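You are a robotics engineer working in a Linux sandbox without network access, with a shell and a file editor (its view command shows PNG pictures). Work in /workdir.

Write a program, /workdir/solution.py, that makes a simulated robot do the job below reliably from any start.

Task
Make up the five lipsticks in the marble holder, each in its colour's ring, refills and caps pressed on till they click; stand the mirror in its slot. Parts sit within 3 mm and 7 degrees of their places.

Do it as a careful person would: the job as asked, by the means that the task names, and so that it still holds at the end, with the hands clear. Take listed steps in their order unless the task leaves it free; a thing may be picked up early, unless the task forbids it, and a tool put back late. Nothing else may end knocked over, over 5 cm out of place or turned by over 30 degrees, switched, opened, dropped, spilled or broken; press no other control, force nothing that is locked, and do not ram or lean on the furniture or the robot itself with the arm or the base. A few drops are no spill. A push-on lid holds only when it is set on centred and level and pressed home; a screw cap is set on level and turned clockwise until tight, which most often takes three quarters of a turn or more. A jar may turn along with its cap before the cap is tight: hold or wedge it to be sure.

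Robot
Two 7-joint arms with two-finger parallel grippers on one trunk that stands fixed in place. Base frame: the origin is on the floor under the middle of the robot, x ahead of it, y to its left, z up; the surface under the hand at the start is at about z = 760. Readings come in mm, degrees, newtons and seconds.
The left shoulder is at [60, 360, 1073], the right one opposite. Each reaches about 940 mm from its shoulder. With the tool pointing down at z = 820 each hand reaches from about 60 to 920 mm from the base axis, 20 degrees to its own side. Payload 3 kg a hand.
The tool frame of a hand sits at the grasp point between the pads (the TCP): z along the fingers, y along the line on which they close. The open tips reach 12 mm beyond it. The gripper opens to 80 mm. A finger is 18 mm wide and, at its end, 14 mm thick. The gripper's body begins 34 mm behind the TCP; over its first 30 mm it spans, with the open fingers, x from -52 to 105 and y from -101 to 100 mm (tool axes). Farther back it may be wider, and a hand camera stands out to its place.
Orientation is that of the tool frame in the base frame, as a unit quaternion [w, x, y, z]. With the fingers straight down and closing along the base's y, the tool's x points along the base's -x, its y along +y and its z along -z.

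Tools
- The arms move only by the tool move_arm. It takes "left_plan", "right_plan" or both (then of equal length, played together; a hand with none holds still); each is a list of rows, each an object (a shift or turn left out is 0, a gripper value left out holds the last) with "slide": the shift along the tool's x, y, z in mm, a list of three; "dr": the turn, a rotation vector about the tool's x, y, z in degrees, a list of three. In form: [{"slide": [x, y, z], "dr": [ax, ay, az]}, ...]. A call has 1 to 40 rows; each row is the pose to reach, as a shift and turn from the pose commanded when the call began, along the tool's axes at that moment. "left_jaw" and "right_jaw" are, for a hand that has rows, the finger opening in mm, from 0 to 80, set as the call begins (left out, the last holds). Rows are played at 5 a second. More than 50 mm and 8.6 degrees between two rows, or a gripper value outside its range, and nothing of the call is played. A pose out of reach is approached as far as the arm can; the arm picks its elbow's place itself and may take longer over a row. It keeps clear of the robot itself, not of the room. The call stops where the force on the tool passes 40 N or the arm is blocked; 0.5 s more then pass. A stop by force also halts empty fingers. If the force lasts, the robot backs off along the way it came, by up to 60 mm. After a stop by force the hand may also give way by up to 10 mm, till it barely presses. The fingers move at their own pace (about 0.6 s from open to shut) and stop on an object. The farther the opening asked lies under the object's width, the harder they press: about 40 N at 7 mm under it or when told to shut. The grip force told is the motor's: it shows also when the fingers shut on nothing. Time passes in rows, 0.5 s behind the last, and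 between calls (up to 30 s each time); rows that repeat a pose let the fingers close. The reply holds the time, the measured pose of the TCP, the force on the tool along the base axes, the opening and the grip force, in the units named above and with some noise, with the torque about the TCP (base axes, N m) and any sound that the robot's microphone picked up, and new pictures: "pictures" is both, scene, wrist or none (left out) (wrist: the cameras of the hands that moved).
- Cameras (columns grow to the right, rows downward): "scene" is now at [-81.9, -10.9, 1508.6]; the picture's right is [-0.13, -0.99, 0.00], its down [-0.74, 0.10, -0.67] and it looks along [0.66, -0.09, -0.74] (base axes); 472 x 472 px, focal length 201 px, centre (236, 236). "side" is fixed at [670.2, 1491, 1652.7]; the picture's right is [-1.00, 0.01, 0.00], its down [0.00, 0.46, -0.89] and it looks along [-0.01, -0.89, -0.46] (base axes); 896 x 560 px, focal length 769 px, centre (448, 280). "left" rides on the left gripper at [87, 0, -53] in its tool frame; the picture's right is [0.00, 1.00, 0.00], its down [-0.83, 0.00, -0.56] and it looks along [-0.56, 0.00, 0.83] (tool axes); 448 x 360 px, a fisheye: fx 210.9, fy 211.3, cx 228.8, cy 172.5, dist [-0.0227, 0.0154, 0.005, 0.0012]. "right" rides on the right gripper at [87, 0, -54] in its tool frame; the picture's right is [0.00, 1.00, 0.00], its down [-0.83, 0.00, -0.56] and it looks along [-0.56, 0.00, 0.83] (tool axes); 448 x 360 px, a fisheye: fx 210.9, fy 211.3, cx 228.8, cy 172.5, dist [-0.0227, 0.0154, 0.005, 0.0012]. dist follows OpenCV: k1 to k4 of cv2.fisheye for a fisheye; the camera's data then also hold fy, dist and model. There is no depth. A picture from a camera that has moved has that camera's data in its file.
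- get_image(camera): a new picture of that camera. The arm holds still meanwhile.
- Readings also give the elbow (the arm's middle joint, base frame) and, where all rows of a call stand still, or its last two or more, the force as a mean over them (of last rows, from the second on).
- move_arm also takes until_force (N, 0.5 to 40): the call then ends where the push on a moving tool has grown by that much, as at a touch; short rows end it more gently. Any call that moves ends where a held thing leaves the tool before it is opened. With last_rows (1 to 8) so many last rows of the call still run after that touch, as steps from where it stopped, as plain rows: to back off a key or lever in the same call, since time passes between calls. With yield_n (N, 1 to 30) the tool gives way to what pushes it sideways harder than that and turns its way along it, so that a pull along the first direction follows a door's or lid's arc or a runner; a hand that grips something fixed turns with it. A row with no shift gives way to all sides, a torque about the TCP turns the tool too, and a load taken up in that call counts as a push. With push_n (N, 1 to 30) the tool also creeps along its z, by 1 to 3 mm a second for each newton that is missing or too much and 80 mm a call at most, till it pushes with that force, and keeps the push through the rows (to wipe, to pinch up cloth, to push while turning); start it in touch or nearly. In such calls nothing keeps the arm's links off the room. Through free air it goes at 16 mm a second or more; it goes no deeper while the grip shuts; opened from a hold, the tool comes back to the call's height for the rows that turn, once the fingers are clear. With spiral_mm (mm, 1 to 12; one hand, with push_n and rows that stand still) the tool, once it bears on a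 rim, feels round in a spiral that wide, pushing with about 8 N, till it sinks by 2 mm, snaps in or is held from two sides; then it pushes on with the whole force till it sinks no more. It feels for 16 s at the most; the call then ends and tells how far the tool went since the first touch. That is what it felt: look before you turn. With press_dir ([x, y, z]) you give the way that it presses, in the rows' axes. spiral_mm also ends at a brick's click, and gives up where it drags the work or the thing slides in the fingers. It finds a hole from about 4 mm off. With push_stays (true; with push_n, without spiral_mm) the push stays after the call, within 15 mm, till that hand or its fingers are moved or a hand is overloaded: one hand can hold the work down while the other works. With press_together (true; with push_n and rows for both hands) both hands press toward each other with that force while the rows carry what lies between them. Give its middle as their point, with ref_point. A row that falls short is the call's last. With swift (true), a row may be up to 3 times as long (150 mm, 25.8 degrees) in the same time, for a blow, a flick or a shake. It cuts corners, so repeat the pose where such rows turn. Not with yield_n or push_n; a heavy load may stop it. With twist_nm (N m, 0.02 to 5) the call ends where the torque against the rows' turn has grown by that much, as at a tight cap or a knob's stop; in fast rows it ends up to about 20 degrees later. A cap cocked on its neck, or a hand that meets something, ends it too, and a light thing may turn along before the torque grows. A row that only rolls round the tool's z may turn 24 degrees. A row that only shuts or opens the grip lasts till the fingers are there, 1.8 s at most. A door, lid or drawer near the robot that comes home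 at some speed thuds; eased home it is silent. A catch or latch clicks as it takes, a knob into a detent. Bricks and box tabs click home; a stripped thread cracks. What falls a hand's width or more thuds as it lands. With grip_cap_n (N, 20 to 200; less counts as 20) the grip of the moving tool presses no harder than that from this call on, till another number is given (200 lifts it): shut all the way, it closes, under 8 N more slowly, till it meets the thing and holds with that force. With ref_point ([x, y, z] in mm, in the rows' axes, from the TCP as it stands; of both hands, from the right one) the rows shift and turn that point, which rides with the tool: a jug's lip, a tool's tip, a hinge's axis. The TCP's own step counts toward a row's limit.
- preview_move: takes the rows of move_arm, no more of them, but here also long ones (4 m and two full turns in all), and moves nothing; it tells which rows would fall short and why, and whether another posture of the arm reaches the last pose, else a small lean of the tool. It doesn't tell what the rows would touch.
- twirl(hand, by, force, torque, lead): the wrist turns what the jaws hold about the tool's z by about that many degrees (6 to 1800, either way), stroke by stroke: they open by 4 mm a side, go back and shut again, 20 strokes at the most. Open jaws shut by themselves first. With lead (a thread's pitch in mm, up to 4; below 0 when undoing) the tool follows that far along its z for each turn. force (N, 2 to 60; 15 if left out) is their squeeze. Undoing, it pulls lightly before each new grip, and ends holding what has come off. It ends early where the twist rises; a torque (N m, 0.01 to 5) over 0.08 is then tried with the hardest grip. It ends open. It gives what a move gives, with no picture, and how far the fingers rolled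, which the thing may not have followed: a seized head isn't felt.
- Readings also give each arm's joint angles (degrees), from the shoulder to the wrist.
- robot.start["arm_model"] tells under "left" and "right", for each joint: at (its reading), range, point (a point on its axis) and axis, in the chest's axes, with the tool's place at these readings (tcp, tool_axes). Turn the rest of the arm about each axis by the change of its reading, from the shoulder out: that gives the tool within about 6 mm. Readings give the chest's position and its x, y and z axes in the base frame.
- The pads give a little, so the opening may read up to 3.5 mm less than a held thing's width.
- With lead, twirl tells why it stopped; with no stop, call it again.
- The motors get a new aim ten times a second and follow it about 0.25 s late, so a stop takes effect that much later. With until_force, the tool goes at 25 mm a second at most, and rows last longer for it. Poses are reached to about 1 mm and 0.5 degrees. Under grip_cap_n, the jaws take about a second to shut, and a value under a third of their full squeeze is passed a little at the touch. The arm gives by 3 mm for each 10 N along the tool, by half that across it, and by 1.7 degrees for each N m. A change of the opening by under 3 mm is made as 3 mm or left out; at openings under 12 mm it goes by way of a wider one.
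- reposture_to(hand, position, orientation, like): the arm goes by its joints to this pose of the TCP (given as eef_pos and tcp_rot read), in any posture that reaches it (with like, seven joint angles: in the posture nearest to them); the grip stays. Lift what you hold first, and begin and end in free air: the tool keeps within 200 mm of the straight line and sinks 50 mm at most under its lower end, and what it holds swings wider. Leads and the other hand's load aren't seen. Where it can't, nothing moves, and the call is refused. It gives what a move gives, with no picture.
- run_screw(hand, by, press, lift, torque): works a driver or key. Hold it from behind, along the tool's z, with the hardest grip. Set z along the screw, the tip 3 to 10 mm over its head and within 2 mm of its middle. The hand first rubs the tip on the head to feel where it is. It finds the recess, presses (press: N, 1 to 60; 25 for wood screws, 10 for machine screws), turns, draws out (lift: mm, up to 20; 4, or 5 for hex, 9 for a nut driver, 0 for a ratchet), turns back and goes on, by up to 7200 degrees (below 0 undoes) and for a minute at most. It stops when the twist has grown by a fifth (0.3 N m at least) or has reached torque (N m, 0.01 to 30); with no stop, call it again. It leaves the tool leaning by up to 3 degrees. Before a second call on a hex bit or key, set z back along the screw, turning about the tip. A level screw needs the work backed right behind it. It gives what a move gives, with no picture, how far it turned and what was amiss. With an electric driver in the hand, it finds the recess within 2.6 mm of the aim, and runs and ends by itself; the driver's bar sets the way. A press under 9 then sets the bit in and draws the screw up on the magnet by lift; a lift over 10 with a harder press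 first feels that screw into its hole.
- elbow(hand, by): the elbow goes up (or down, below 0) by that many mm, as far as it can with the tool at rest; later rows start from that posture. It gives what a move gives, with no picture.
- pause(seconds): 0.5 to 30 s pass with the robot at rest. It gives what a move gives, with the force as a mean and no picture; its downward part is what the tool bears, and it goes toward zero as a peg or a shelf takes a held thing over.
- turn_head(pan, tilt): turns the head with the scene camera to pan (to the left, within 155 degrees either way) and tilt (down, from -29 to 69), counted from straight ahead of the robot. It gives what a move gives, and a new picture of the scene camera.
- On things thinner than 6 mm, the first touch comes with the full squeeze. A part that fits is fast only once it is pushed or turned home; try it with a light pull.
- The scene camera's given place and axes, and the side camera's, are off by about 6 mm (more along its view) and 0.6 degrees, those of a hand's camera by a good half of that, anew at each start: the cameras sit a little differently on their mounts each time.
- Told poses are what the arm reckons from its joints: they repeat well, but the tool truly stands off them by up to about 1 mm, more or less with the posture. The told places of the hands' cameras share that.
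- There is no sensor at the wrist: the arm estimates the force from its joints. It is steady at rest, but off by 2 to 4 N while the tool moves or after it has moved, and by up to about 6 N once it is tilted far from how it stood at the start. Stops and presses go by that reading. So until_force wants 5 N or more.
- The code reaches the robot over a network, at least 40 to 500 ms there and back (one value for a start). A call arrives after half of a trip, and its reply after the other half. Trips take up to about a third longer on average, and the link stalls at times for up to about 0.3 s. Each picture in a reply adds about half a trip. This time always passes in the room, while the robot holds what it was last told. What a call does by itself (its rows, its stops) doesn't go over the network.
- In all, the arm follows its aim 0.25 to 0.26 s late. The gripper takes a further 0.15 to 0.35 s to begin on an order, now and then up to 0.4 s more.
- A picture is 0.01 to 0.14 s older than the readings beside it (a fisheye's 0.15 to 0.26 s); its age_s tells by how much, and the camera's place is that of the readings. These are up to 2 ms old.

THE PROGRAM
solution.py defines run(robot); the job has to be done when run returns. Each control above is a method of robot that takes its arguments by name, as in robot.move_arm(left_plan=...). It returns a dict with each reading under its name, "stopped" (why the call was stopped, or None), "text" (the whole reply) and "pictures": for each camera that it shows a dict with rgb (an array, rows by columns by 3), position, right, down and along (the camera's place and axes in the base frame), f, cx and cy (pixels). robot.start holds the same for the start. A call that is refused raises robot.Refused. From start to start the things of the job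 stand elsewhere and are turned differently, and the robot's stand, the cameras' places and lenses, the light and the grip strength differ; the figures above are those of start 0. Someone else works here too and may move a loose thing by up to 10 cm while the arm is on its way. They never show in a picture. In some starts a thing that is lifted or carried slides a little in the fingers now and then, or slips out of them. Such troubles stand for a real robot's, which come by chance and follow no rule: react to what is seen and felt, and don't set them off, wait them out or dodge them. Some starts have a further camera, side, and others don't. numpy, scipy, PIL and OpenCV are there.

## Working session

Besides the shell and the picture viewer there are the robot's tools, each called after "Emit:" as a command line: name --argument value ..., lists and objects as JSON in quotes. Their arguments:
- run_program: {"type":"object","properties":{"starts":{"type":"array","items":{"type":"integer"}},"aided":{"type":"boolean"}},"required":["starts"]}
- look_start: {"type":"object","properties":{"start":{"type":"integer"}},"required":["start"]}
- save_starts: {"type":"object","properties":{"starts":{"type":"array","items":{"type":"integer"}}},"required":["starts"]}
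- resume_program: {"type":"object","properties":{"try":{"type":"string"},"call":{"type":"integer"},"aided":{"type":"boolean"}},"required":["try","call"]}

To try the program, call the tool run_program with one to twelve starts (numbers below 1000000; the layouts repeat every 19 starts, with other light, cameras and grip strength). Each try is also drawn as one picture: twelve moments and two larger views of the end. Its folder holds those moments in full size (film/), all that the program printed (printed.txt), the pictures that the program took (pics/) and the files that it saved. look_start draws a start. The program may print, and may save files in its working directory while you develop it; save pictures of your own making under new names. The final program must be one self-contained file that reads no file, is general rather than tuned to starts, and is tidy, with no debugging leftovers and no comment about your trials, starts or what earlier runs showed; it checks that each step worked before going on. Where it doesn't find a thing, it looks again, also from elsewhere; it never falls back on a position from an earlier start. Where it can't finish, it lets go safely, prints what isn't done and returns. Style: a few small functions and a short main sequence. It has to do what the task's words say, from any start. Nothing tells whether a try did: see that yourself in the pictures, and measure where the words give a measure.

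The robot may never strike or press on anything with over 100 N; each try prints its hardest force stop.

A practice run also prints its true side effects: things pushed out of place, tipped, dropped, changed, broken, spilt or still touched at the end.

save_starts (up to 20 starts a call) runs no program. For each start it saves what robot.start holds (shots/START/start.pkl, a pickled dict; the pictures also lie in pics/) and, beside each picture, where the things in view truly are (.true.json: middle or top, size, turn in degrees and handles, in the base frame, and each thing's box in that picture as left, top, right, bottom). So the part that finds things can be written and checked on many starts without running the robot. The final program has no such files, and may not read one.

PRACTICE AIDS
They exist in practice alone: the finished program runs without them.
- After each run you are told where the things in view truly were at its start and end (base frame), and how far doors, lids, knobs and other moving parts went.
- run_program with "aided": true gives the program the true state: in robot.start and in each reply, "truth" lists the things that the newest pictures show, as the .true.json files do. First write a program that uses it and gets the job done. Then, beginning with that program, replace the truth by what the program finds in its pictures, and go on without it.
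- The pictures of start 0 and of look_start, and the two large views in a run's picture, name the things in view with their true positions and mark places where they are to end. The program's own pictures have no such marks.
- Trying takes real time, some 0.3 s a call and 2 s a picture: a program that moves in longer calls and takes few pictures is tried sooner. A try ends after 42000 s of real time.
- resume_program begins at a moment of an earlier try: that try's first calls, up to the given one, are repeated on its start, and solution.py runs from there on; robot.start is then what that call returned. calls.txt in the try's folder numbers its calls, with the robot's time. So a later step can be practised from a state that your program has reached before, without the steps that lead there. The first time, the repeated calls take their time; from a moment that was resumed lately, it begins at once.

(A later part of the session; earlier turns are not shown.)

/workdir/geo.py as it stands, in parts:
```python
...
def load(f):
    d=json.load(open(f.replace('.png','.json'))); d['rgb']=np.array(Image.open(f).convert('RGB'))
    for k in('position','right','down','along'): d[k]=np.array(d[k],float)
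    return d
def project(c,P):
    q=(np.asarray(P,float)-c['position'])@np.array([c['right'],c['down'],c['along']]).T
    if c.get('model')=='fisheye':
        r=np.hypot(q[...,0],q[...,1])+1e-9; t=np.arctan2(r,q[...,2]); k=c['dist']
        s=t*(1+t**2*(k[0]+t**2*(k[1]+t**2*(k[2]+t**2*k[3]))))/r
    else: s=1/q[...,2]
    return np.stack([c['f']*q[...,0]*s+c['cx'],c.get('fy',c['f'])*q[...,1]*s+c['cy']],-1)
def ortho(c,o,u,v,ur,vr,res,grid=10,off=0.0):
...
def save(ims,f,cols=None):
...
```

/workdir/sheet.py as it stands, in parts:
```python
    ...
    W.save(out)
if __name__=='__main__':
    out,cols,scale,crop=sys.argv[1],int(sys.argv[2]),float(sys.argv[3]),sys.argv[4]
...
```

Emit:
run_program --starts '[10,11,12,13,14,15,16,17,18]' --aided true

```text
start 10: the program ran to its end; ended at 58 s after 26 calls; force stops 0; side effects: none; picture: runs/008_start10/film.png
truly, at the start (base frame, mm): lipstick holder middle [515.0, -104.0, 773.0], turned -102.0 degrees; red lipstick case middle [518.0, 299.0, 785.0], turned 165.0 degrees; pink lipstick case middle [497.0, -293.0, 780.0], turned 1.0 degrees; orange lipstick case middle [634.0, 244.0, 778.0], turned -152.0 degrees; purple lipstick case middle [486.0, -482.0, 785.0], turned 145.0 degrees; brown lipstick case middle [438.0, 143.0, 785.0], turned -169.0 degrees; two-sided mirror middle [568.0, -430.0, 807.0], turned -90.0 degrees; red lipstick refill middle [533.0, -441.0, 773.0], turned 38.0 degrees; pink lipstick refill middle [583.0, 154.0, 773.0], turned -163.0 degrees; orange lipstick refill middle [407.0, -471.0, 768.0], turned 164.0 degrees; purple lipstick refill middle [500.0, 183.0, 773.0], turned 165.0 degrees; brown lipstick refill middle [524.0, 236.0, 773.0], turned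 107.0 degrees; red lipstick cap middle [585.0, 97.0, 776.0], turned -86.0 degrees; pink lipstick cap middle [454.0, -322.0, 776.0], turned -180.0 degrees; orange lipstick cap middle [535.0, 136.0, 776.0], turned 150.0 degrees; purple lipstick cap middle [549.0, -352.0, 776.0], turned -127.0 degrees
truly, at the end (base frame, mm): lipstick holder middle [515.0, -104.0, 773.0], turned -102.0 degrees; red lipstick case middle [518.0, 299.0, 785.0], turned 165.0 degrees; pink lipstick case middle [497.0, -293.0, 780.0], turned 1.0 degrees; orange lipstick case middle [634.0, 244.0, 778.0], turned -152.0 degrees; purple lipstick case middle [486.0, -482.0, 785.0], turned 145.0 degrees; brown lipstick case middle [438.0, 143.0, 785.0], turned -169.0 degrees; two-sided mirror middle [568.0, -430.0, 807.0], turned -90.0 degrees; red lipstick refill middle [533.0, -441.0, 773.0], turned 38.0 degrees; pink lipstick refill middle [583.0, 154.0, 773.0], turned -163.0 degrees; orange lipstick refill middle [407.0, -471.0, 768.0], turned 164.0 degrees; purple lipstick refill middle [500.0, 183.0, 773.0], turned 165.0 degrees; brown lipstick refill middle [524.0, 236.0, 773.0], turned 107.0 degrees; red lipstick cap middle [585.0, 97.0, 776.0], turned -86.0 degrees; pink lipstick cap middle [454.0, -322.0, 776.0], turned -180.0 degrees; orange lipstick cap middle [535.0, 136.0, 776.0], turned 150.0 degrees; purple lipstick cap middle [549.0, -352.0, 776.0], turned -127.0 degrees

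start 11: the program ran to its end; ended at 56 s after 26 calls; force stops 0; side effects: none; picture: runs/008_start11/film.png
truly, at the start (base frame, mm): lipstick holder middle [646.0, -35.0, 773.0], turned 89.0 degrees; red lipstick case middle [699.0, 342.0, 785.0], turned -36.0 degrees; pink lipstick case middle [640.0, -386.0, 785.0], turned -40.0 degrees; orange lipstick case middle [722.0, 246.0, 785.0], turned -93.0 degrees; purple lipstick case middle [606.0, -192.0, 780.0], turned 161.0 degrees; brown lipstick case middle [620.0, 408.0, 785.0], turned -96.0 degrees; two-sided mirror middle [718.0, -330.0, 807.0], turned -90.0 degrees; red lipstick refill middle [596.0, -336.0, 773.0], turned -20.0 degrees; pink lipstick refill middle [584.0, 361.0, 773.0], turned -3.0 degrees; orange lipstick refill middle [688.0, -274.0, 773.0], turned 17.0 degrees; purple lipstick refill middle [760.0, 162.0, 768.0], turned 121.0 degrees; brown lipstick refill middle [583.0, 263.0, 773.0], turned -18.0 degrees; red lipstick cap middle [607.0, 324.0, 776.0], turned -79.0 degrees; pink lipstick cap middle [633.0, -429.0, 776.0], turned 163.0 degrees; orange lipstick cap middle [713.0, 292.0, 776.0], turned -165.0 degrees; purple lipstick cap middle [774.0, -386.0, 771.0], turned -68.0 degrees
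truly, at the end (base frame, mm): lipstick holder middle [646.0, -35.0, 773.0], turned 89.0 degrees; red lipstick case middle [699.0, 342.0, 785.0], turned -36.0 degrees; pink lipstick case middle [640.0, -386.0, 785.0], turned -40.0 degrees; orange lipstick case middle [722.0, 246.0, 785.0], turned -93.0 degrees; purple lipstick case middle [606.0, -192.0, 780.0], turned 161.0 degrees; brown lipstick case middle [620.0, 408.0, 785.0], turned -96.0 degrees; two-sided mirror middle [718.0, -330.0, 807.0], turned -90.0 degrees; red lipstick refill middle [596.0, -336.0, 773.0], turned -20.0 degrees; pink lipstick refill middle [584.0, 361.0, 773.0], turned -3.0 degrees; orange lipstick refill middle [688.0, -274.0, 773.0], turned 17.0 degrees; purple lipstick refill middle [760.0, 162.0, 768.0], turned 121.0 degrees; brown lipstick refill middle [583.0, 263.0, 773.0], turned -18.0 degrees; red lipstick cap middle [607.0, 324.0, 776.0], turned -79.0 degrees; pink lipstick cap middle [633.0, -429.0, 776.0], turned 163.0 degrees; orange lipstick cap middle [713.0, 292.0, 776.0], turned -165.0 degrees; purple lipstick cap middle [774.0, -386.0, 771.0], turned -68.0 degrees

start 12: the program ran to its end; ended at 56 s after 26 calls; force stops 0; side effects: none; picture: runs/008_start12/film.png
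truly, at the start (base frame, mm): lipstick holder middle [518.0, -34.0, 773.0], turned -58.0 degrees; red lipstick case middle [563.0, 428.0, 780.0], turned 135.0 degrees; pink lipstick case middle [560.0, -262.0, 785.0], turned 94.0 degrees; orange lipstick case middle [550.0, 334.0, 785.0], turned 87.0 degrees; purple lipstick case middle [581.0, -326.0, 785.0], turned -143.0 degrees; brown lipstick case middle [594.0, 254.0, 785.0], turned -10.0 degrees; two-sided mirror middle [624.0, -316.0, 807.0], turned -85.0 degrees; red lipstick refill middle [589.0, -219.0, 773.0], turned -77.0 degrees; pink lipstick refill middle [670.0, 342.0, 768.0], turned -19.0 degrees; orange lipstick refill middle [500.0, -367.0, 773.0], turned -2.0 degrees; purple lipstick refill middle [458.0, 411.0, 768.0], turned -156.0 degrees; brown lipstick refill middle [606.0, 182.0, 773.0], turned 158.0 degrees; red lipstick cap middle [503.0, 335.0, 776.0], turned -136.0 degrees; pink lipstick cap middle [518.0, -305.0, 776.0], turned -5.0 degrees; orange lipstick cap middle [674.0, 184.0, 771.0], turned 70.0 degrees; purple lipstick cap middle [652.0, -403.0, 776.0], turned -85.0 degrees
truly, at the end (base frame, mm): lipstick holder middle [518.0, -34.0, 773.0], turned -58.0 degrees; red lipstick case middle [563.0, 428.0, 780.0], turned 135.0 degrees; pink lipstick case middle [560.0, -262.0, 785.0], turned 94.0 degrees; orange lipstick case middle [550.0, 334.0, 785.0], turned 87.0 degrees; purple lipstick case middle [581.0, -326.0, 785.0], turned -143.0 degrees; brown lipstick case middle [594.0, 254.0, 785.0], turned -10.0 degrees; two-sided mirror middle [624.0, -316.0, 807.0], turned -85.0 degrees; red lipstick refill middle [589.0, -219.0, 773.0], turned -77.0 degrees; pink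 lipstick refill middle [670.0, 342.0, 768.0], turned -19.0 degrees; orange lipstick refill middle [500.0, -367.0, 773.0], turned -2.0 degrees; purple lipstick refill middle [458.0, 411.0, 768.0], turned -156.0 degrees; brown lipstick refill middle [606.0, 182.0, 773.0], turned 158.0 degrees; red lipstick cap middle [503.0, 335.0, 776.0], turned -136.0 degrees; pink lipstick cap middle [518.0, -305.0, 776.0], turned -5.0 degrees; orange lipstick cap middle [674.0, 184.0, 771.0], turned 70.0 degrees; purple lipstick cap middle [652.0, -403.0, 776.0], turned -85.0 degrees

start 13: the program crashed; ended at 2 s after 3 calls; force stops 0; side effects: none; picture: runs/008_start13/film.png
truly, at the start (base frame, mm): lipstick holder middle [449.0, 65.0, 773.0], turned -11.0 degrees; red lipstick case middle [451.0, 313.0, 785.0], turned -46.0 degrees; pink lipstick case middle [388.0, -248.0, 785.0], turned 114.0 degrees; orange lipstick case middle [408.0, 249.0, 785.0], turned 150.0 degrees; purple lipstick case middle [442.0, -242.0, 785.0], turned 155.0 degrees; brown lipstick case middle [447.0, 360.0, 785.0], turned 78.0 degrees; two-sided mirror middle [504.0, -303.0, 807.0], turned -95.0 degrees; red lipstick refill middle [480.0, -412.0, 773.0], turned -115.0 degrees; pink lipstick refill middle [352.0, 316.0, 768.0], turned 168.0 degrees; orange lipstick refill middle [574.0, -323.0, 768.0], turned 32.0 degrees; purple lipstick refill middle [568.0, 416.0, 768.0], turned -67.0 degrees; brown lipstick refill middle [361.0, 236.0, 768.0], turned 97.0 degrees; red lipstick cap middle [518.0, 370.0, 792.0], turned -90.0 degrees; pink lipstick cap middle [437.0, -371.0, 776.0], turned -105.0 degrees; orange lipstick cap middle [472.0, 269.0, 776.0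], turned -10.0 degrees; purple lipstick cap middle [502.0, -210.0, 776.0], turned -145.0 degrees
truly, at the end (base frame, mm): lipstick holder middle [449.0, 65.0, 773.0], turned -11.0 degrees; red lipstick case middle [451.0, 313.0, 785.0], turned -46.0 degrees; pink lipstick case middle [388.0, -248.0, 785.0], turned 114.0 degrees; orange lipstick case middle [408.0, 249.0, 785.0], turned 150.0 degrees; purple lipstick case middle [442.0, -242.0, 785.0], turned 155.0 degrees; brown lipstick case middle [447.0, 360.0, 785.0], turned 78.0 degrees; two-sided mirror middle [504.0, -303.0, 807.0], turned -95.0 degrees; red lipstick refill middle [480.0, -412.0, 773.0], turned -115.0 degrees; pink lipstick refill middle [352.0, 316.0, 768.0], turned 168.0 degrees; orange lipstick refill middle [574.0, -323.0, 768.0], turned 32.0 degrees; purple lipstick refill middle [568.0, 416.0, 768.0], turned -67.0 degrees; brown lipstick refill middle [361.0, 236.0, 768.0], turned 97.0 degrees; red lipstick cap middle [518.0, 370.0, 792.0], turned -90.0 degrees; pink lipstick cap middle [437.0, -371.0, 776.0], turned -105.0 degrees; orange lipstick cap middle [472.0, 269.0, 776.0], turned -10.0 degrees; purple lipstick cap middle [502.0, -210.0, 776.0], turned -145.0 degrees
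/workdir/lib0.py:14: RuntimeWarning: invalid value encountered in arccos
  z=s.R[:,2]; ang=np.degrees(np.arccos(-z[2])); s.lean=z[:2]/(np.hypot(*z[:2])+1e-9)*ang
  r = _umath_linalg.det(a, signature=signature)
Traceback (most recent call last):
  File "solution.py", line 14, in run
    for A in(L,Rr): A.go(h+[0,A.s*300,1070])
                    ~~~~^^^^^^^^^^^^^^^^^^^^
  File "/workdir/lib0.py", line 27, in go
    rows=[{'slide':list(R0.T@(p-s.cp)*t),'dr':list(Rot.from_matrix(R0.T@frame(s.yaw+(yaw-s.yaw)*t,s.lean+(lean-s.lean)*t)).as_rotvec(degrees=True))} for t in np.arange(1,n+1)/n]
                                                   ~~~~~~~~~~~~~~~^^^^^^^^^^^^^^^^^^^^^^^^^^^^^^^^^^^^^^^^^^^^^^^^^^^^^^^^
  File "scipy/spatial/transform/_rotation.pyx", line 1159, in scipy.spatial.transform._rotation.Rotation.from_matrix
numpy.linalg.LinAlgError: SVD did not converge

start 14: the program ran to its end; ended at 52 s after 26 calls; force stops 0; side effects: none; picture: runs/008_start14/film.png
truly, at the start (base frame, mm): lipstick holder middle [481.0, 63.0, 773.0], turned 83.0 degrees; red lipstick case middle [412.0, 478.0, 780.0], turned -109.0 degrees; pink lipstick case middle [577.0, -380.0, 785.0], turned -72.0 degrees; orange lipstick case middle [483.0, 381.0, 785.0], turned 49.0 degrees; purple lipstick case middle [564.0, -141.0, 780.0], turned -173.0 degrees; brown lipstick case middle [570.0, 257.0, 785.0], turned 140.0 degrees; two-sided mirror middle [568.0, -280.0, 807.0], turned -90.0 degrees; red lipstick refill middle [536.0, -372.0, 773.0], turned -9.0 degrees; pink lipstick refill middle [550.0, 463.0, 788.0], turned -15.0 degrees; orange lipstick refill middle [450.0, -217.0, 773.0], turned 42.0 degrees; purple lipstick refill middle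 [571.0, 387.0, 773.0], turned 171.0 degrees; brown lipstick refill middle [543.0, 352.0, 773.0], turned 26.0 degrees; red lipstick cap middle [480.0, 324.0, 776.0], turned 45.0 degrees; pink lipstick cap middle [498.0, -241.0, 776.0], turned 60.0 degrees; orange lipstick cap middle [592.0, 302.0, 776.0], turned -82.0 degrees; purple lipstick cap middle [517.0, -319.0, 776.0], turned -10.0 degrees
truly, at the end (base frame, mm): lipstick holder middle [481.0, 63.0, 773.0], turned 83.0 degrees; red lipstick case middle [412.0, 478.0, 780.0], turned -109.0 degrees; pink lipstick case middle [577.0, -380.0, 785.0], turned -72.0 degrees; orange lipstick case middle [483.0, 381.0, 785.0], turned 49.0 degrees; purple lipstick case middle [564.0, -141.0, 780.0], turned -173.0 degrees; brown lipstick case middle [570.0, 257.0, 785.0], turned 140.0 degrees; two-sided mirror middle [568.0, -280.0, 807.0], turned -90.0 degrees; red lipstick refill middle [536.0, -372.0, 773.0], turned -9.0 degrees; pink lipstick refill middle [550.0, 463.0, 788.0], turned -15.0 degrees; orange lipstick refill middle [450.0, -217.0, 773.0], turned 42.0 degrees; purple lipstick refill middle [571.0, 387.0, 773.0], turned 171.0 degrees; brown lipstick refill middle [543.0, 352.0, 773.0], turned 26.0 degrees; red lipstick cap middle [480.0, 324.0, 776.0], turned 45.0 degrees; pink lipstick cap middle [498.0, -241.0, 776.0], turned 60.0 degrees; orange lipstick cap middle [592.0, 302.0, 776.0], turned -82.0 degrees; purple lipstick cap middle [517.0, -319.0, 776.0], turned -10.0 degrees

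start 15: the program ran to its end; ended at 61 s after 26 calls; force stops 0; side effects: none; picture: runs/008_start15/film.png
truly, at the start (base frame, mm): lipstick holder middle [431.0, -7.0, 773.0], turned 82.0 degrees; red lipstick case middle [345.0, 125.0, 771.0], turned 178.0 degrees; pink lipstick case middle [402.0, -334.0, 785.0], turned 0.0 degrees; orange lipstick case middle [432.0, 291.0, 785.0], turned 91.0 degrees; purple lipstick case middle [487.0, -196.0, 785.0], turned -101.0 degrees; brown lipstick case middle [371.0, 384.0, 785.0], turned -178.0 degrees; two-sided mirror middle [464.0, -297.0, 807.0], turned -94.0 degrees; red lipstick refill middle [441.0, -371.0, 773.0], turned 22.0 degrees; pink lipstick refill middle [319.0, 433.0, 768.0], turned 94.0 degrees; orange lipstick refill middle [429.0, -247.0, 773.0], turned 161.0 degrees; purple lipstick refill middle [391.0, 362.0, 773.0], turned 0.0 degrees; brown lipstick refill middle [367.0, 247.0, 773.0], turned 39.0 degrees; red lipstick cap middle [445.0, 342.0, 776.0], turned 146.0 degrees; pink lipstick cap middle [356.0, -339.0, 776.0], turned -65.0 degrees; orange lipstick cap middle [511.0, 204.0, 771.0], turned -11.0 degrees; purple lipstick cap middle [469.0, -384.0, 776.0], turned 66.0 degrees
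truly, at the end (base frame, mm): lipstick holder middle [431.0, -7.0, 773.0], turned 82.0 degrees; red lipstick case middle [345.0, 125.0, 771.0], turned 178.0 degrees; pink lipstick case middle [402.0, -334.0, 785.0], turned 0.0 degrees; orange lipstick case middle [432.0, 291.0, 785.0], turned 91.0 degrees; purple lipstick case middle [487.0, -196.0, 785.0], turned -101.0 degrees; brown lipstick case middle [371.0, 384.0, 785.0], turned -178.0 degrees; two-sided mirror middle [464.0, -297.0, 807.0], turned -94.0 degrees; red lipstick refill middle [441.0, -371.0, 773.0], turned 22.0 degrees; pink lipstick refill middle [319.0, 433.0, 768.0], turned 94.0 degrees; orange lipstick refill middle [429.0, -247.0, 773.0], turned 161.0 degrees; purple lipstick refill middle [391.0, 362.0, 773.0], turned 0.0 degrees; brown lipstick refill middle [367.0, 247.0, 773.0], turned 39.0 degrees; red lipstick cap middle [445.0, 342.0, 776.0], turned 146.0 degrees; pink lipstick cap middle [356.0, -339.0, 776.0], turned -65.0 degrees; orange lipstick cap middle [511.0, 204.0, 771.0], turned -11.0 degrees; purple lipstick cap middle [469.0, -384.0, 776.0], turned 66.0 degrees

start 16: the program ran to its end; ended at 55 s after 26 calls; force stops 0; side effects: none; picture: runs/008_start16/film.png
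truly, at the start (base frame, mm): lipstick holder middle [569.0, -15.0, 773.0], turned -79.0 degrees; red lipstick case middle [463.0, 349.0, 780.0], turned 17.0 degrees; pink lipstick case middle [589.0, -297.0, 785.0], turned 104.0 degrees; orange lipstick case middle [454.0, 429.0, 771.0], turned -90.0 degrees; purple lipstick case middle [436.0, -372.0, 771.0], turned -87.0 degrees; brown lipstick case middle [610.0, 166.0, 780.0], turned -75.0 degrees; two-sided mirror middle [618.0, -330.0, 807.0], turned -90.0 degrees; red lipstick refill middle [642.0, -446.0, 788.0], turned 137.0 degrees; pink lipstick refill middle [605.0, 329.0, 773.0], turned 116.0 degrees; orange lipstick refill middle [461.0, -225.0, 768.0], turned -179.0 degrees; purple lipstick refill middle [619.0, 417.0, 773.0], turned -37.0 degrees; brown lipstick refill middle [527.0, 377.0, 773.0], turned -170.0 degrees; red lipstick cap middle [657.0, 414.0, 776.0], turned -95.0 degrees; pink lipstick cap middle [545.0, -418.0, 776.0], turned 48.0 degrees; orange lipstick cap middle [639.0, 271.0, 776.0], turned -168.0 degrees; purple lipstick cap middle [580.0, -228.0, 776.0], turned 166.0 degrees
truly, at the end (base frame, mm): lipstick holder middle [569.0, -15.0, 773.0], turned -79.0 degrees; red lipstick case middle [463.0, 349.0, 780.0], turned 17.0 degrees; pink lipstick case middle [589.0, -297.0, 785.0], turned 104.0 degrees; orange lipstick case middle [454.0, 429.0, 771.0], turned -90.0 degrees; purple lipstick case middle [436.0, -372.0, 771.0], turned -87.0 degrees; brown lipstick case middle [610.0, 166.0, 780.0], turned -75.0 degrees; two-sided mirror middle [618.0, -330.0, 807.0], turned -90.0 degrees; red lipstick refill middle [642.0, -446.0, 788.0], turned 137.0 degrees; pink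 lipstick refill middle [605.0, 329.0, 773.0], turned 116.0 degrees; orange lipstick refill middle [461.0, -225.0, 768.0], turned -179.0 degrees; purple lipstick refill middle [619.0, 417.0, 773.0], turned -37.0 degrees; brown lipstick refill middle [527.0, 377.0, 773.0], turned -170.0 degrees; red lipstick cap middle [657.0, 414.0, 776.0], turned -95.0 degrees; pink lipstick cap middle [545.0, -418.0, 776.0], turned 48.0 degrees; orange lipstick cap middle [639.0, 271.0, 776.0], turned -168.0 degrees; purple lipstick cap middle [580.0, -228.0, 776.0], turned 166.0 degrees

start 17: the program ran to its end; ended at 54 s after 26 calls; force stops 0; side effects: none; picture: runs/008_start17/film.png
truly, at the start (base frame, mm): lipstick holder middle [463.0, -116.0, 773.0], turned 59.0 degrees; red lipstick case middle [511.0, 327.0, 780.0], turned 2.0 degrees; pink lipstick case middle [453.0, -522.0, 785.0], turned 125.0 degrees; orange lipstick case middle [499.0, 218.0, 785.0], turned 62.0 degrees; purple lipstick case middle [541.0, -490.0, 785.0], turned 90.0 degrees; brown lipstick case middle [557.0, 203.0, 780.0], turned -10.0 degrees; two-sided mirror middle [528.0, -418.0, 807.0], turned -85.0 degrees; red lipstick refill middle [527.0, -329.0, 773.0], turned 105.0 degrees; pink lipstick refill middle [566.0, 311.0, 768.0], turned 173.0 degrees; orange lipstick refill middle [528.0, -522.0, 773.0], turned 139.0 degrees; purple lipstick refill middle [374.0, 323.0, 768.0], turned -163.0 degrees; brown lipstick refill middle [480.0, 157.0, 773.0], turned 30.0 degrees; red lipstick cap middle [482.0, 102.0, 776.0], turned 83.0 degrees; pink lipstick cap middle [473.0, -379.0, 776.0], turned -122.0 degrees; orange lipstick cap middle [519.0, 83.0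, 776.0], turned 88.0 degrees; purple lipstick cap middle [359.0, -375.0, 771.0], turned -103.0 degrees
truly, at the end (base frame, mm): lipstick holder middle [463.0, -116.0, 773.0], turned 59.0 degrees; red lipstick case middle [511.0, 327.0, 780.0], turned 2.0 degrees; pink lipstick case middle [453.0, -522.0, 785.0], turned 125.0 degrees; orange lipstick case middle [499.0, 218.0, 785.0], turned 62.0 degrees; purple lipstick case middle [541.0, -490.0, 785.0], turned 90.0 degrees; brown lipstick case middle [557.0, 203.0, 780.0], turned -10.0 degrees; two-sided mirror middle [528.0, -418.0, 807.0], turned -85.0 degrees; red lipstick refill middle [527.0, -329.0, 773.0], turned 105.0 degrees; pink lipstick refill middle [566.0, 311.0, 768.0], turned 173.0 degrees; orange lipstick refill middle [528.0, -522.0, 773.0], turned 139.0 degrees; purple lipstick refill middle [374.0, 323.0, 768.0], turned -163.0 degrees; brown lipstick refill middle [480.0, 157.0, 773.0], turned 30.0 degrees; red lipstick cap middle [482.0, 102.0, 776.0], turned 83.0 degrees; pink lipstick cap middle [473.0, -379.0, 776.0], turned -122.0 degrees; orange lipstick cap middle [519.0, 83.0, 776.0], turned 88.0 degrees; purple lipstick cap middle [359.0, -375.0, 771.0], turned -103.0 degrees

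start 18: the program ran to its end; ended at 58 s after 26 calls; force stops 0; side effects: none; picture: runs/008_start18/film.png
truly, at the start (base frame, mm): lipstick holder middle [477.0, -112.0, 773.0], turned 101.0 degrees; red lipstick case middle [394.0, 256.0, 785.0], turned 139.0 degrees; pink lipstick case middle [390.0, -327.0, 785.0], turned -39.0 degrees; orange lipstick case middle [411.0, 198.0, 785.0], turned 50.0 degrees; purple lipstick case middle [358.0, -493.0, 780.0], turned 6.0 degrees; brown lipstick case middle [356.0, 52.0, 780.0], turned -32.0 degrees; two-sided mirror middle [518.0, -430.0, 807.0], turned -90.0 degrees; red lipstick refill middle [566.0, -368.0, 768.0], turned 180.0 degrees; pink lipstick refill middle [532.0, 299.0, 773.0], turned -123.0 degrees; orange lipstick refill middle [471.0, -392.0, 773.0], turned -53.0 degrees; purple lipstick refill middle [526.0, 132.0, 773.0], turned -166.0 degrees; brown lipstick refill middle [342.0, 261.0, 768.0], turned -127.0 degrees; red lipstick cap middle [462.0, 43.0, 771.0], turned -166.0 degrees; pink lipstick cap middle [526.0, -353.0, 776.0], turned 120.0 degrees; orange lipstick cap middle [482.0, 321.0, 776.0], turned -8.0 degrees; purple lipstick cap middle [445.0, -473.0, 776.0], turned -25.0 degrees
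truly, at the end (base frame, mm): lipstick holder middle [477.0, -112.0, 773.0], turned 101.0 degrees; red lipstick case middle [394.0, 256.0, 785.0], turned 139.0 degrees; pink lipstick case middle [390.0, -327.0, 785.0], turned -39.0 degrees; orange lipstick case middle [411.0, 198.0, 785.0], turned 50.0 degrees; purple lipstick case middle [358.0, -493.0, 780.0], turned 6.0 degrees; brown lipstick case middle [356.0, 52.0, 780.0], turned -32.0 degrees; two-sided mirror middle [518.0, -430.0, 807.0], turned -90.0 degrees; red lipstick refill middle [566.0, -368.0, 768.0], turned 180.0 degrees; pink lipstick refill middle [532.0, 299.0, 773.0], turned -123.0 degrees; orange lipstick refill middle [471.0, -392.0, 773.0], turned -53.0 degrees; purple lipstick refill middle [526.0, 132.0, 773.0], turned -166.0 degrees; brown lipstick refill middle [342.0, 261.0, 768.0], turned -127.0 degrees; red lipstick cap middle [462.0, 43.0, 771.0], turned -166.0 degrees; pink lipstick cap middle [526.0, -353.0, 776.0], turned 120.0 degrees; orange lipstick cap middle [482.0, 321.0, 776.0], turned -8.0 degrees; purple lipstick cap middle [445.0, -473.0, 776.0], turned -25.0 degrees
```

```bash
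cd /workdir && sed -i 's/ang=np.degrees(np.arccos(-z\[2\]))/ang=np.degrees(np.arctan2(np.hypot(*z[:2]),-z[2]))/' lib0.py
```

```text
(no output)
```

Emit:
run_program --starts '[13]' --aided true

```text
start 13: the program ran to its end; ended at 54 s after 26 calls; force stops 0; side effects: none; picture: runs/009_start13/film.png
truly, at the start (base frame, mm): lipstick holder middle [449.0, 65.0, 773.0], turned -11.0 degrees; red lipstick case middle [451.0, 313.0, 785.0], turned -46.0 degrees; pink lipstick case middle [388.0, -248.0, 785.0], turned 114.0 degrees; orange lipstick case middle [408.0, 249.0, 785.0], turned 150.0 degrees; purple lipstick case middle [442.0, -242.0, 785.0], turned 155.0 degrees; brown lipstick case middle [447.0, 360.0, 785.0], turned 78.0 degrees; two-sided mirror middle [504.0, -303.0, 807.0], turned -95.0 degrees; red lipstick refill middle [480.0, -412.0, 773.0], turned -115.0 degrees; pink lipstick refill middle [352.0, 316.0, 768.0], turned 168.0 degrees; orange lipstick refill middle [574.0, -323.0, 768.0], turned 32.0 degrees; purple lipstick refill middle [568.0, 416.0, 768.0], turned -67.0 degrees; brown lipstick refill middle [361.0, 236.0, 768.0], turned 97.0 degrees; red lipstick cap middle [518.0, 370.0, 792.0], turned -90.0 degrees; pink lipstick cap middle [437.0, -371.0, 776.0], turned -105.0 degrees; orange lipstick cap middle [472.0, 269.0, 776.0], turned -10.0 degrees; purple lipstick cap middle [502.0, -210.0, 776.0], turned -145.0 degrees
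truly, at the end (base frame, mm): lipstick holder middle [449.0, 65.0, 773.0], turned -11.0 degrees; red lipstick case middle [451.0, 313.0, 785.0], turned -46.0 degrees; pink lipstick case middle [388.0, -248.0, 785.0], turned 114.0 degrees; orange lipstick case middle [408.0, 249.0, 785.0], turned 150.0 degrees; purple lipstick case middle [442.0, -242.0, 785.0], turned 155.0 degrees; brown lipstick case middle [447.0, 360.0, 785.0], turned 78.0 degrees; two-sided mirror middle [504.0, -303.0, 807.0], turned -95.0 degrees; red lipstick refill middle [480.0, -412.0, 773.0], turned -115.0 degrees; pink lipstick refill middle [352.0, 316.0, 768.0], turned 168.0 degrees; orange lipstick refill middle [574.0, -323.0, 768.0], turned 32.0 degrees; purple lipstick refill middle [568.0, 416.0, 768.0], turned -67.0 degrees; brown lipstick refill middle [361.0, 236.0, 768.0], turned 97.0 degrees; red lipstick cap middle [518.0, 370.0, 792.0], turned -90.0 degrees; pink lipstick cap middle [437.0, -371.0, 776.0], turned -105.0 degrees; orange lipstick cap middle [472.0, 269.0, 776.0], turned -10.0 degrees; purple lipstick cap middle [502.0, -210.0, 776.0], turned -145.0 degrees
```

```bash
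cd /workdir && mkdir -p data && for s in $(seq 0 18); do cp $(ls runs/00[789]_start$s/data.pkl) data/$s.pkl; done; cat > mos.py <<'E'
from geo import *
import pickle,sys
def data(s): return pickle.load(open(f'data/{s}.pkl','rb'))
if __name__=='__main__':
  ims=[]
  for s in map(int,sys.argv[1:]):
    d=data(s); m=np.array(d['truth']['two-sided mirror']['centre'])
    row=[]
    for side,cy in(('right',m[1]),('left',m[1]+620)):
        o=np.array([m[0]-50,cy,770])
        v=min([v for v in d['views'] if v['tag']=='survey' and v['side']==side],key=lambda v:np.linalg.norm(v['position']-o+[60,0,0]))
        im=ortho(v,o,[0,1,0],[1,0,0],(-190,200),(-135,150),0.9,0); cv2.putText(im,str(s),(3,15),0,.6,(0,255,0),2); ims.append(im)
  save(ims,'v/a.png',4)
E
python3 mos.py 0 1 2 3 4 5 6 7 8 9
```

```text
(no output)
```

View /workdir/v/a.png

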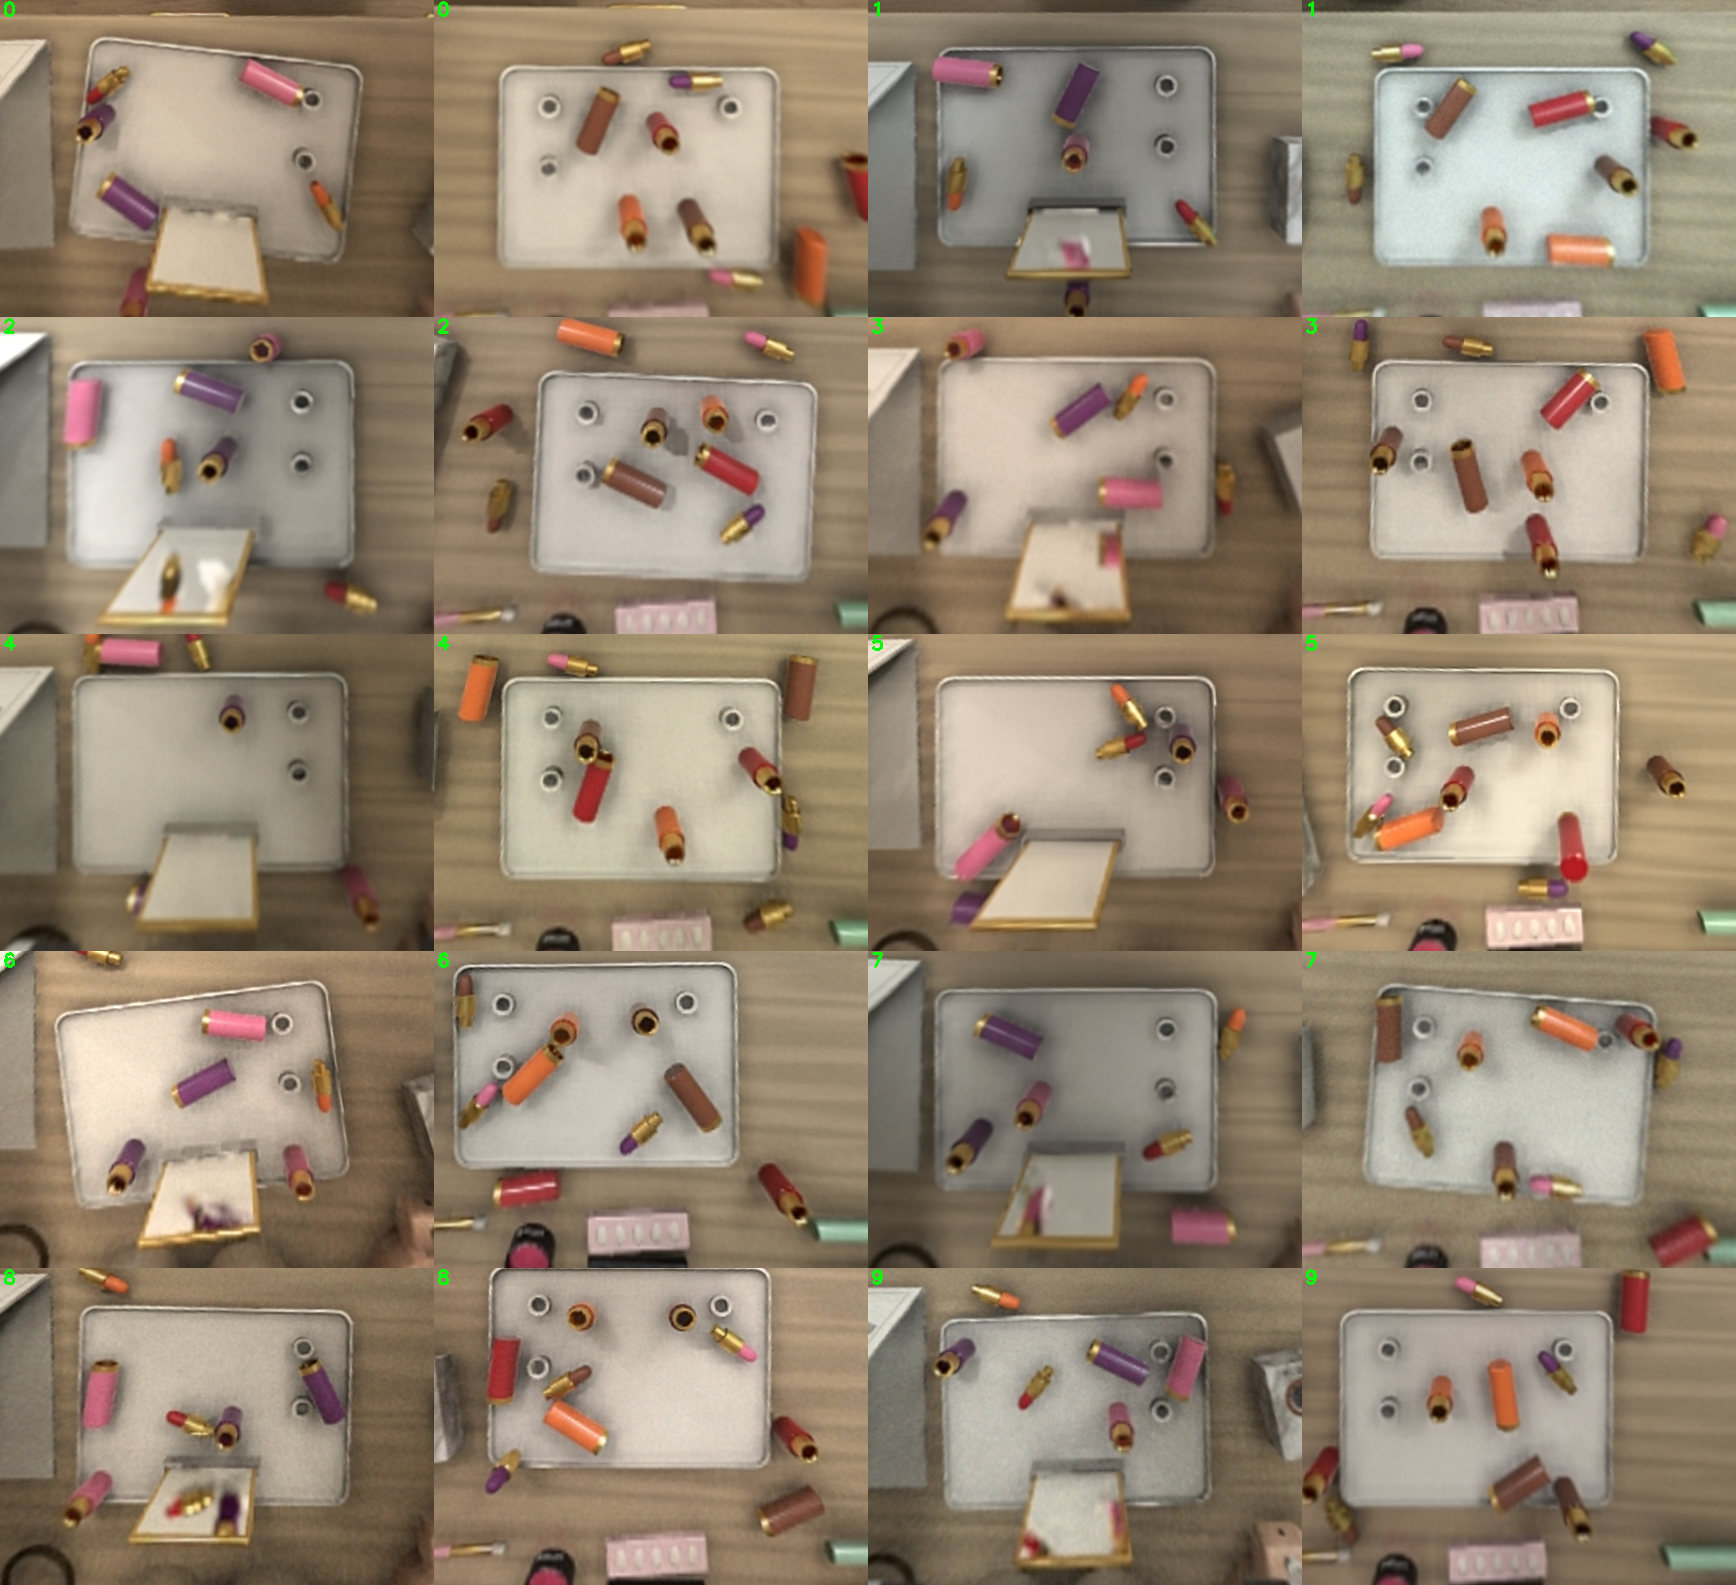

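```bash
cd /workdir && python3 mos.py 10 11 12 13 14 15 16 17 18
```

```text
(no output)
```

View /workdir/v/a.png

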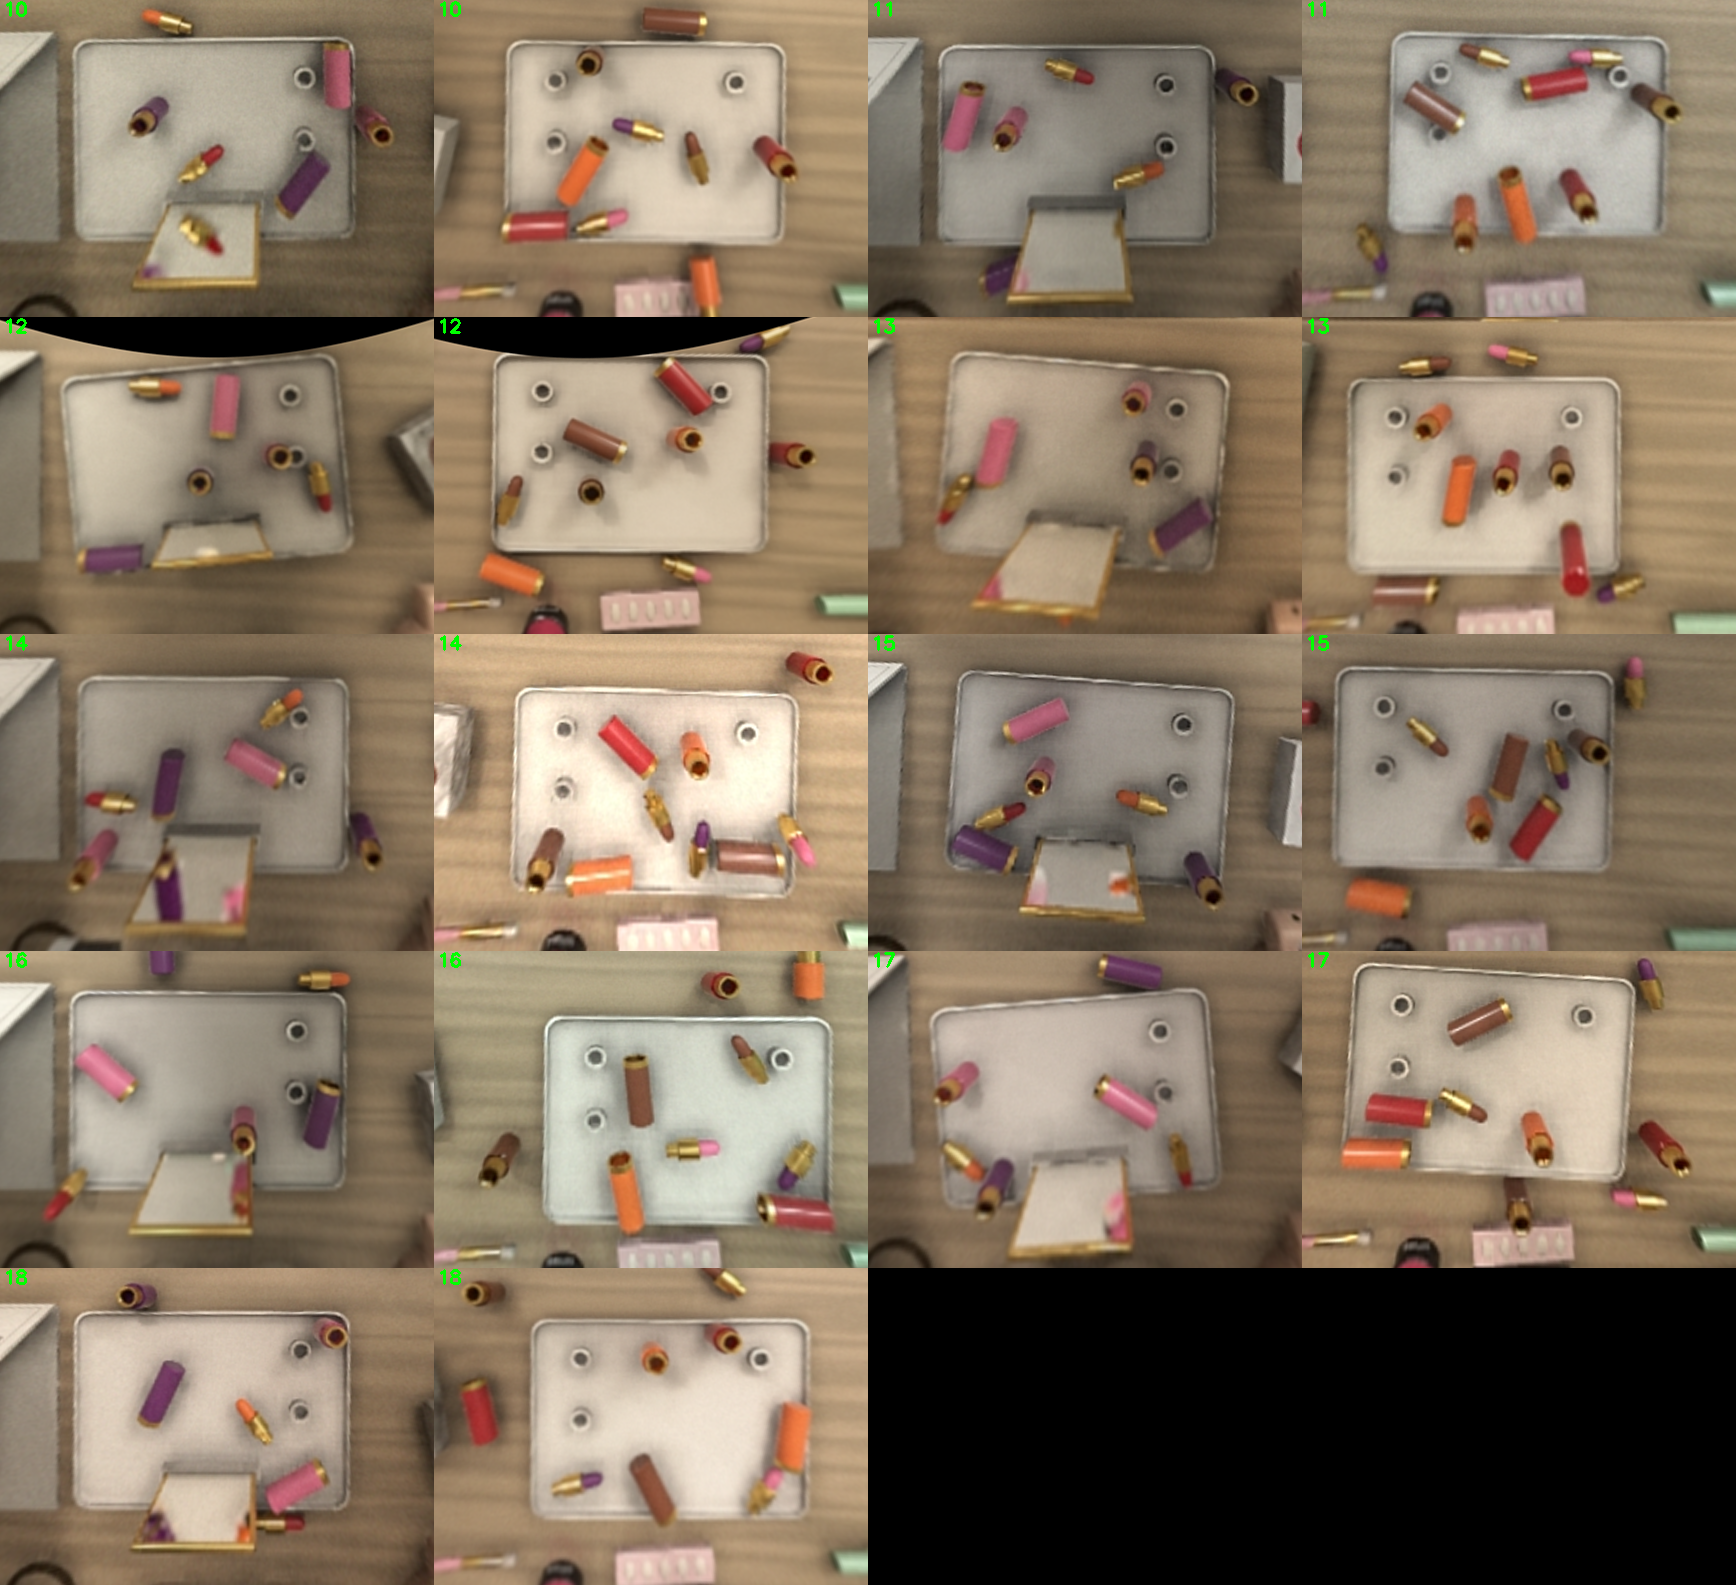

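```bash
cd /workdir
python3 -c "import matplotlib" 2>&1; cat > col.py <<'E'
from mos import *
pts=[]
def px(v,P):
    p=project(v,P); 
    if not(20<p[0]<428 and 10<p[1]<225) or np.hypot(p[0]-229,p[1]-172)>190: return None
    return cv2.getRectSubPix(v['rgb'].astype(np.float32),(1,1),tuple(map(float,p)))[0,0]
for s in range(19):
    d=data(s); T=d['truth']; h=T['lipstick holder']; t=np.radians(h['yaw']); u=np.array([np.cos(t),np.sin(t),0]); w=np.array([np.sin(t),-np.cos(t),0]); hc=np.array(h['centre'])+[0,0,13]
    for side in('left','right'):
        V=[v for v in d['views'] if v['side']==side]
        mar=[px(v,hc+a*u-20*w) for v in V[1:4] for a in(-100,-80,-60,60,80,100)]; mar=np.median([m for m in mar if m is not None],0)
        wood=np.median(np.vstack([ortho(v,hc-[0,0,26],[1,0,0],[0,1,0],(-60,60),(-150,150),4,0).reshape(-1,3) for v in V[:1]]),0)
        if s<8: print(s,side,mar.round(),np.log(mar/mar[1]).round(2)[[0,2]],wood,np.log(wood/wood[1]/mar*mar[1]).round(2)[[0,2]])
        def add(n,c):
            if c is not None: pts.append((n,c,mar,wood))
        for v in V[1:4]:
            for i,c in enumerate(['red','pink','orange','purple','brown']):
                # ring: most saturated sample across the ring
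                cs=[px(v,hc+(i-2)*44*u+(10+r)*w) for r in np.arange(11,21,1.)]
                cs=[c for c in cs if c is not None]
                if cs: add(c+' ring',max(cs,key=lambda c:np.ptp(np.log((c+1)/mar))))
        for v in V[4:]:
            for n,t in T.items():
                c=np.array(t['centre']); k=n.split()[-1]
                if np.linalg.norm(c[:2]-v['position'][:2])>190: continue
                if k=='cap': add(n.split()[0],px(v,c))
                if k=='case' and np.linalg.norm(c[:2]-v['position'][:2])>130: add(n.split()[0],px(v,c-[0,0,10]))
                if k=='refill' and t['tilt']>80:
                    for o in([0,0,0],[2,2,0],[-2,2,0]): add('gold',px(v,c+o))
            for k in range(12):
                add('wood',px(v,hc+[np.random.uniform(-60,100),np.random.choice([-1,1])*np.random.uniform(110,150),-26]))
C=dict(red=(255,0,0),pink=(255,130,200),orange=(255,140,0),purple=(150,0,255),brown=(120,70,40),gold=(200,200,0),wood=(0,150,0))
im=np.full((700,1500,3),255,np.uint8)
for o in(0,750):
  for a in np.arange(-.2,1.81,.2): cv2.line(im,(o+int(100+a*350),0),(o+int(100+a*350),700),(220,220,220)); cv2.putText(im,f'{a:.1f}',(o+int(100+a*350),695),0,.4,(0,0,0))
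  for a in np.arange(-1.2,.81,.2): cv2.line(im,(o,int(270-a*350)),(o+740,int(270-a*350)),(220,220,220)); cv2.putText(im,f'{a:.1f}',(o,int(270-a*350)),0,.4,(0,0,0))
for n,c,mar,wood in pts:
    l=np.log((c+3)/mar); o=750 if 'ring' in n else 0
    cv2.circle(im,(o+int(100+(l[0]-l[1])*350),int(270-(l[2]-l[1])*350)),2,C[n.split()[0]],-1)
save(im,'v/a.png')
E
python3 col.py
```

```text
Traceback (most recent call last):
  File "<string>", line 1, in <module>
    import matplotlib
ModuleNotFoundError: No module named 'matplotlib'
0 left [145. 135. 121.] [ 0.07 -0.11] [137.  114.5  89. ] [ 0.11 -0.14]
0 right [141. 128. 114.] [ 0.1  -0.12] [126. 103.  78.] [ 0.11 -0.16]
1 left [185. 198. 196.] [-0.07 -0.01] [154. 153. 143.] [ 0.08 -0.06]
1 right [190. 193. 192.] [-0.02 -0.01] [147. 139. 130.] [ 0.07 -0.06]
2 left [183. 176. 169.] [ 0.04 -0.04] [128. 108.  88.] [ 0.13 -0.17]
2 right [203. 204. 201.] [-0.   -0.01] [164.  145.  121.5] [ 0.13 -0.16]
3 left [158. 152. 139.] [ 0.04 -0.09] [141.  121.  100.5] [ 0.11 -0.1 ]
3 right [161. 147. 131.] [ 0.09 -0.12] [139. 115.  93.] [ 0.1 -0.1]
4 left [149. 145. 128.] [ 0.03 -0.12] [136. 120.  98.] [ 0.1  -0.08]
4 right [153. 146. 129.] [ 0.05 -0.12] [133. 116.  98.] [ 0.09 -0.05]
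5 left [192. 182. 162.] [ 0.05 -0.11] [161. 136. 104.] [ 0.11 -0.15]
5 right [198. 185. 170.] [ 0.07 -0.08] [139. 114.  90.] [ 0.13 -0.15]
6 left [185. 182. 172.] [ 0.02 -0.05] [118. 104.  90.] [ 0.11 -0.09]
6 right [190. 177. 160.] [ 0.07 -0.1 ] [136. 113.  93.] [ 0.11 -0.1 ]
7 left [220. 221. 212.] [-0.   -0.04] [170. 158. 150.] [ 0.08 -0.01]
7 right [195. 194. 188.] [ 0.   -0.03] [162. 149. 143.] [ 0.08 -0.01]
```

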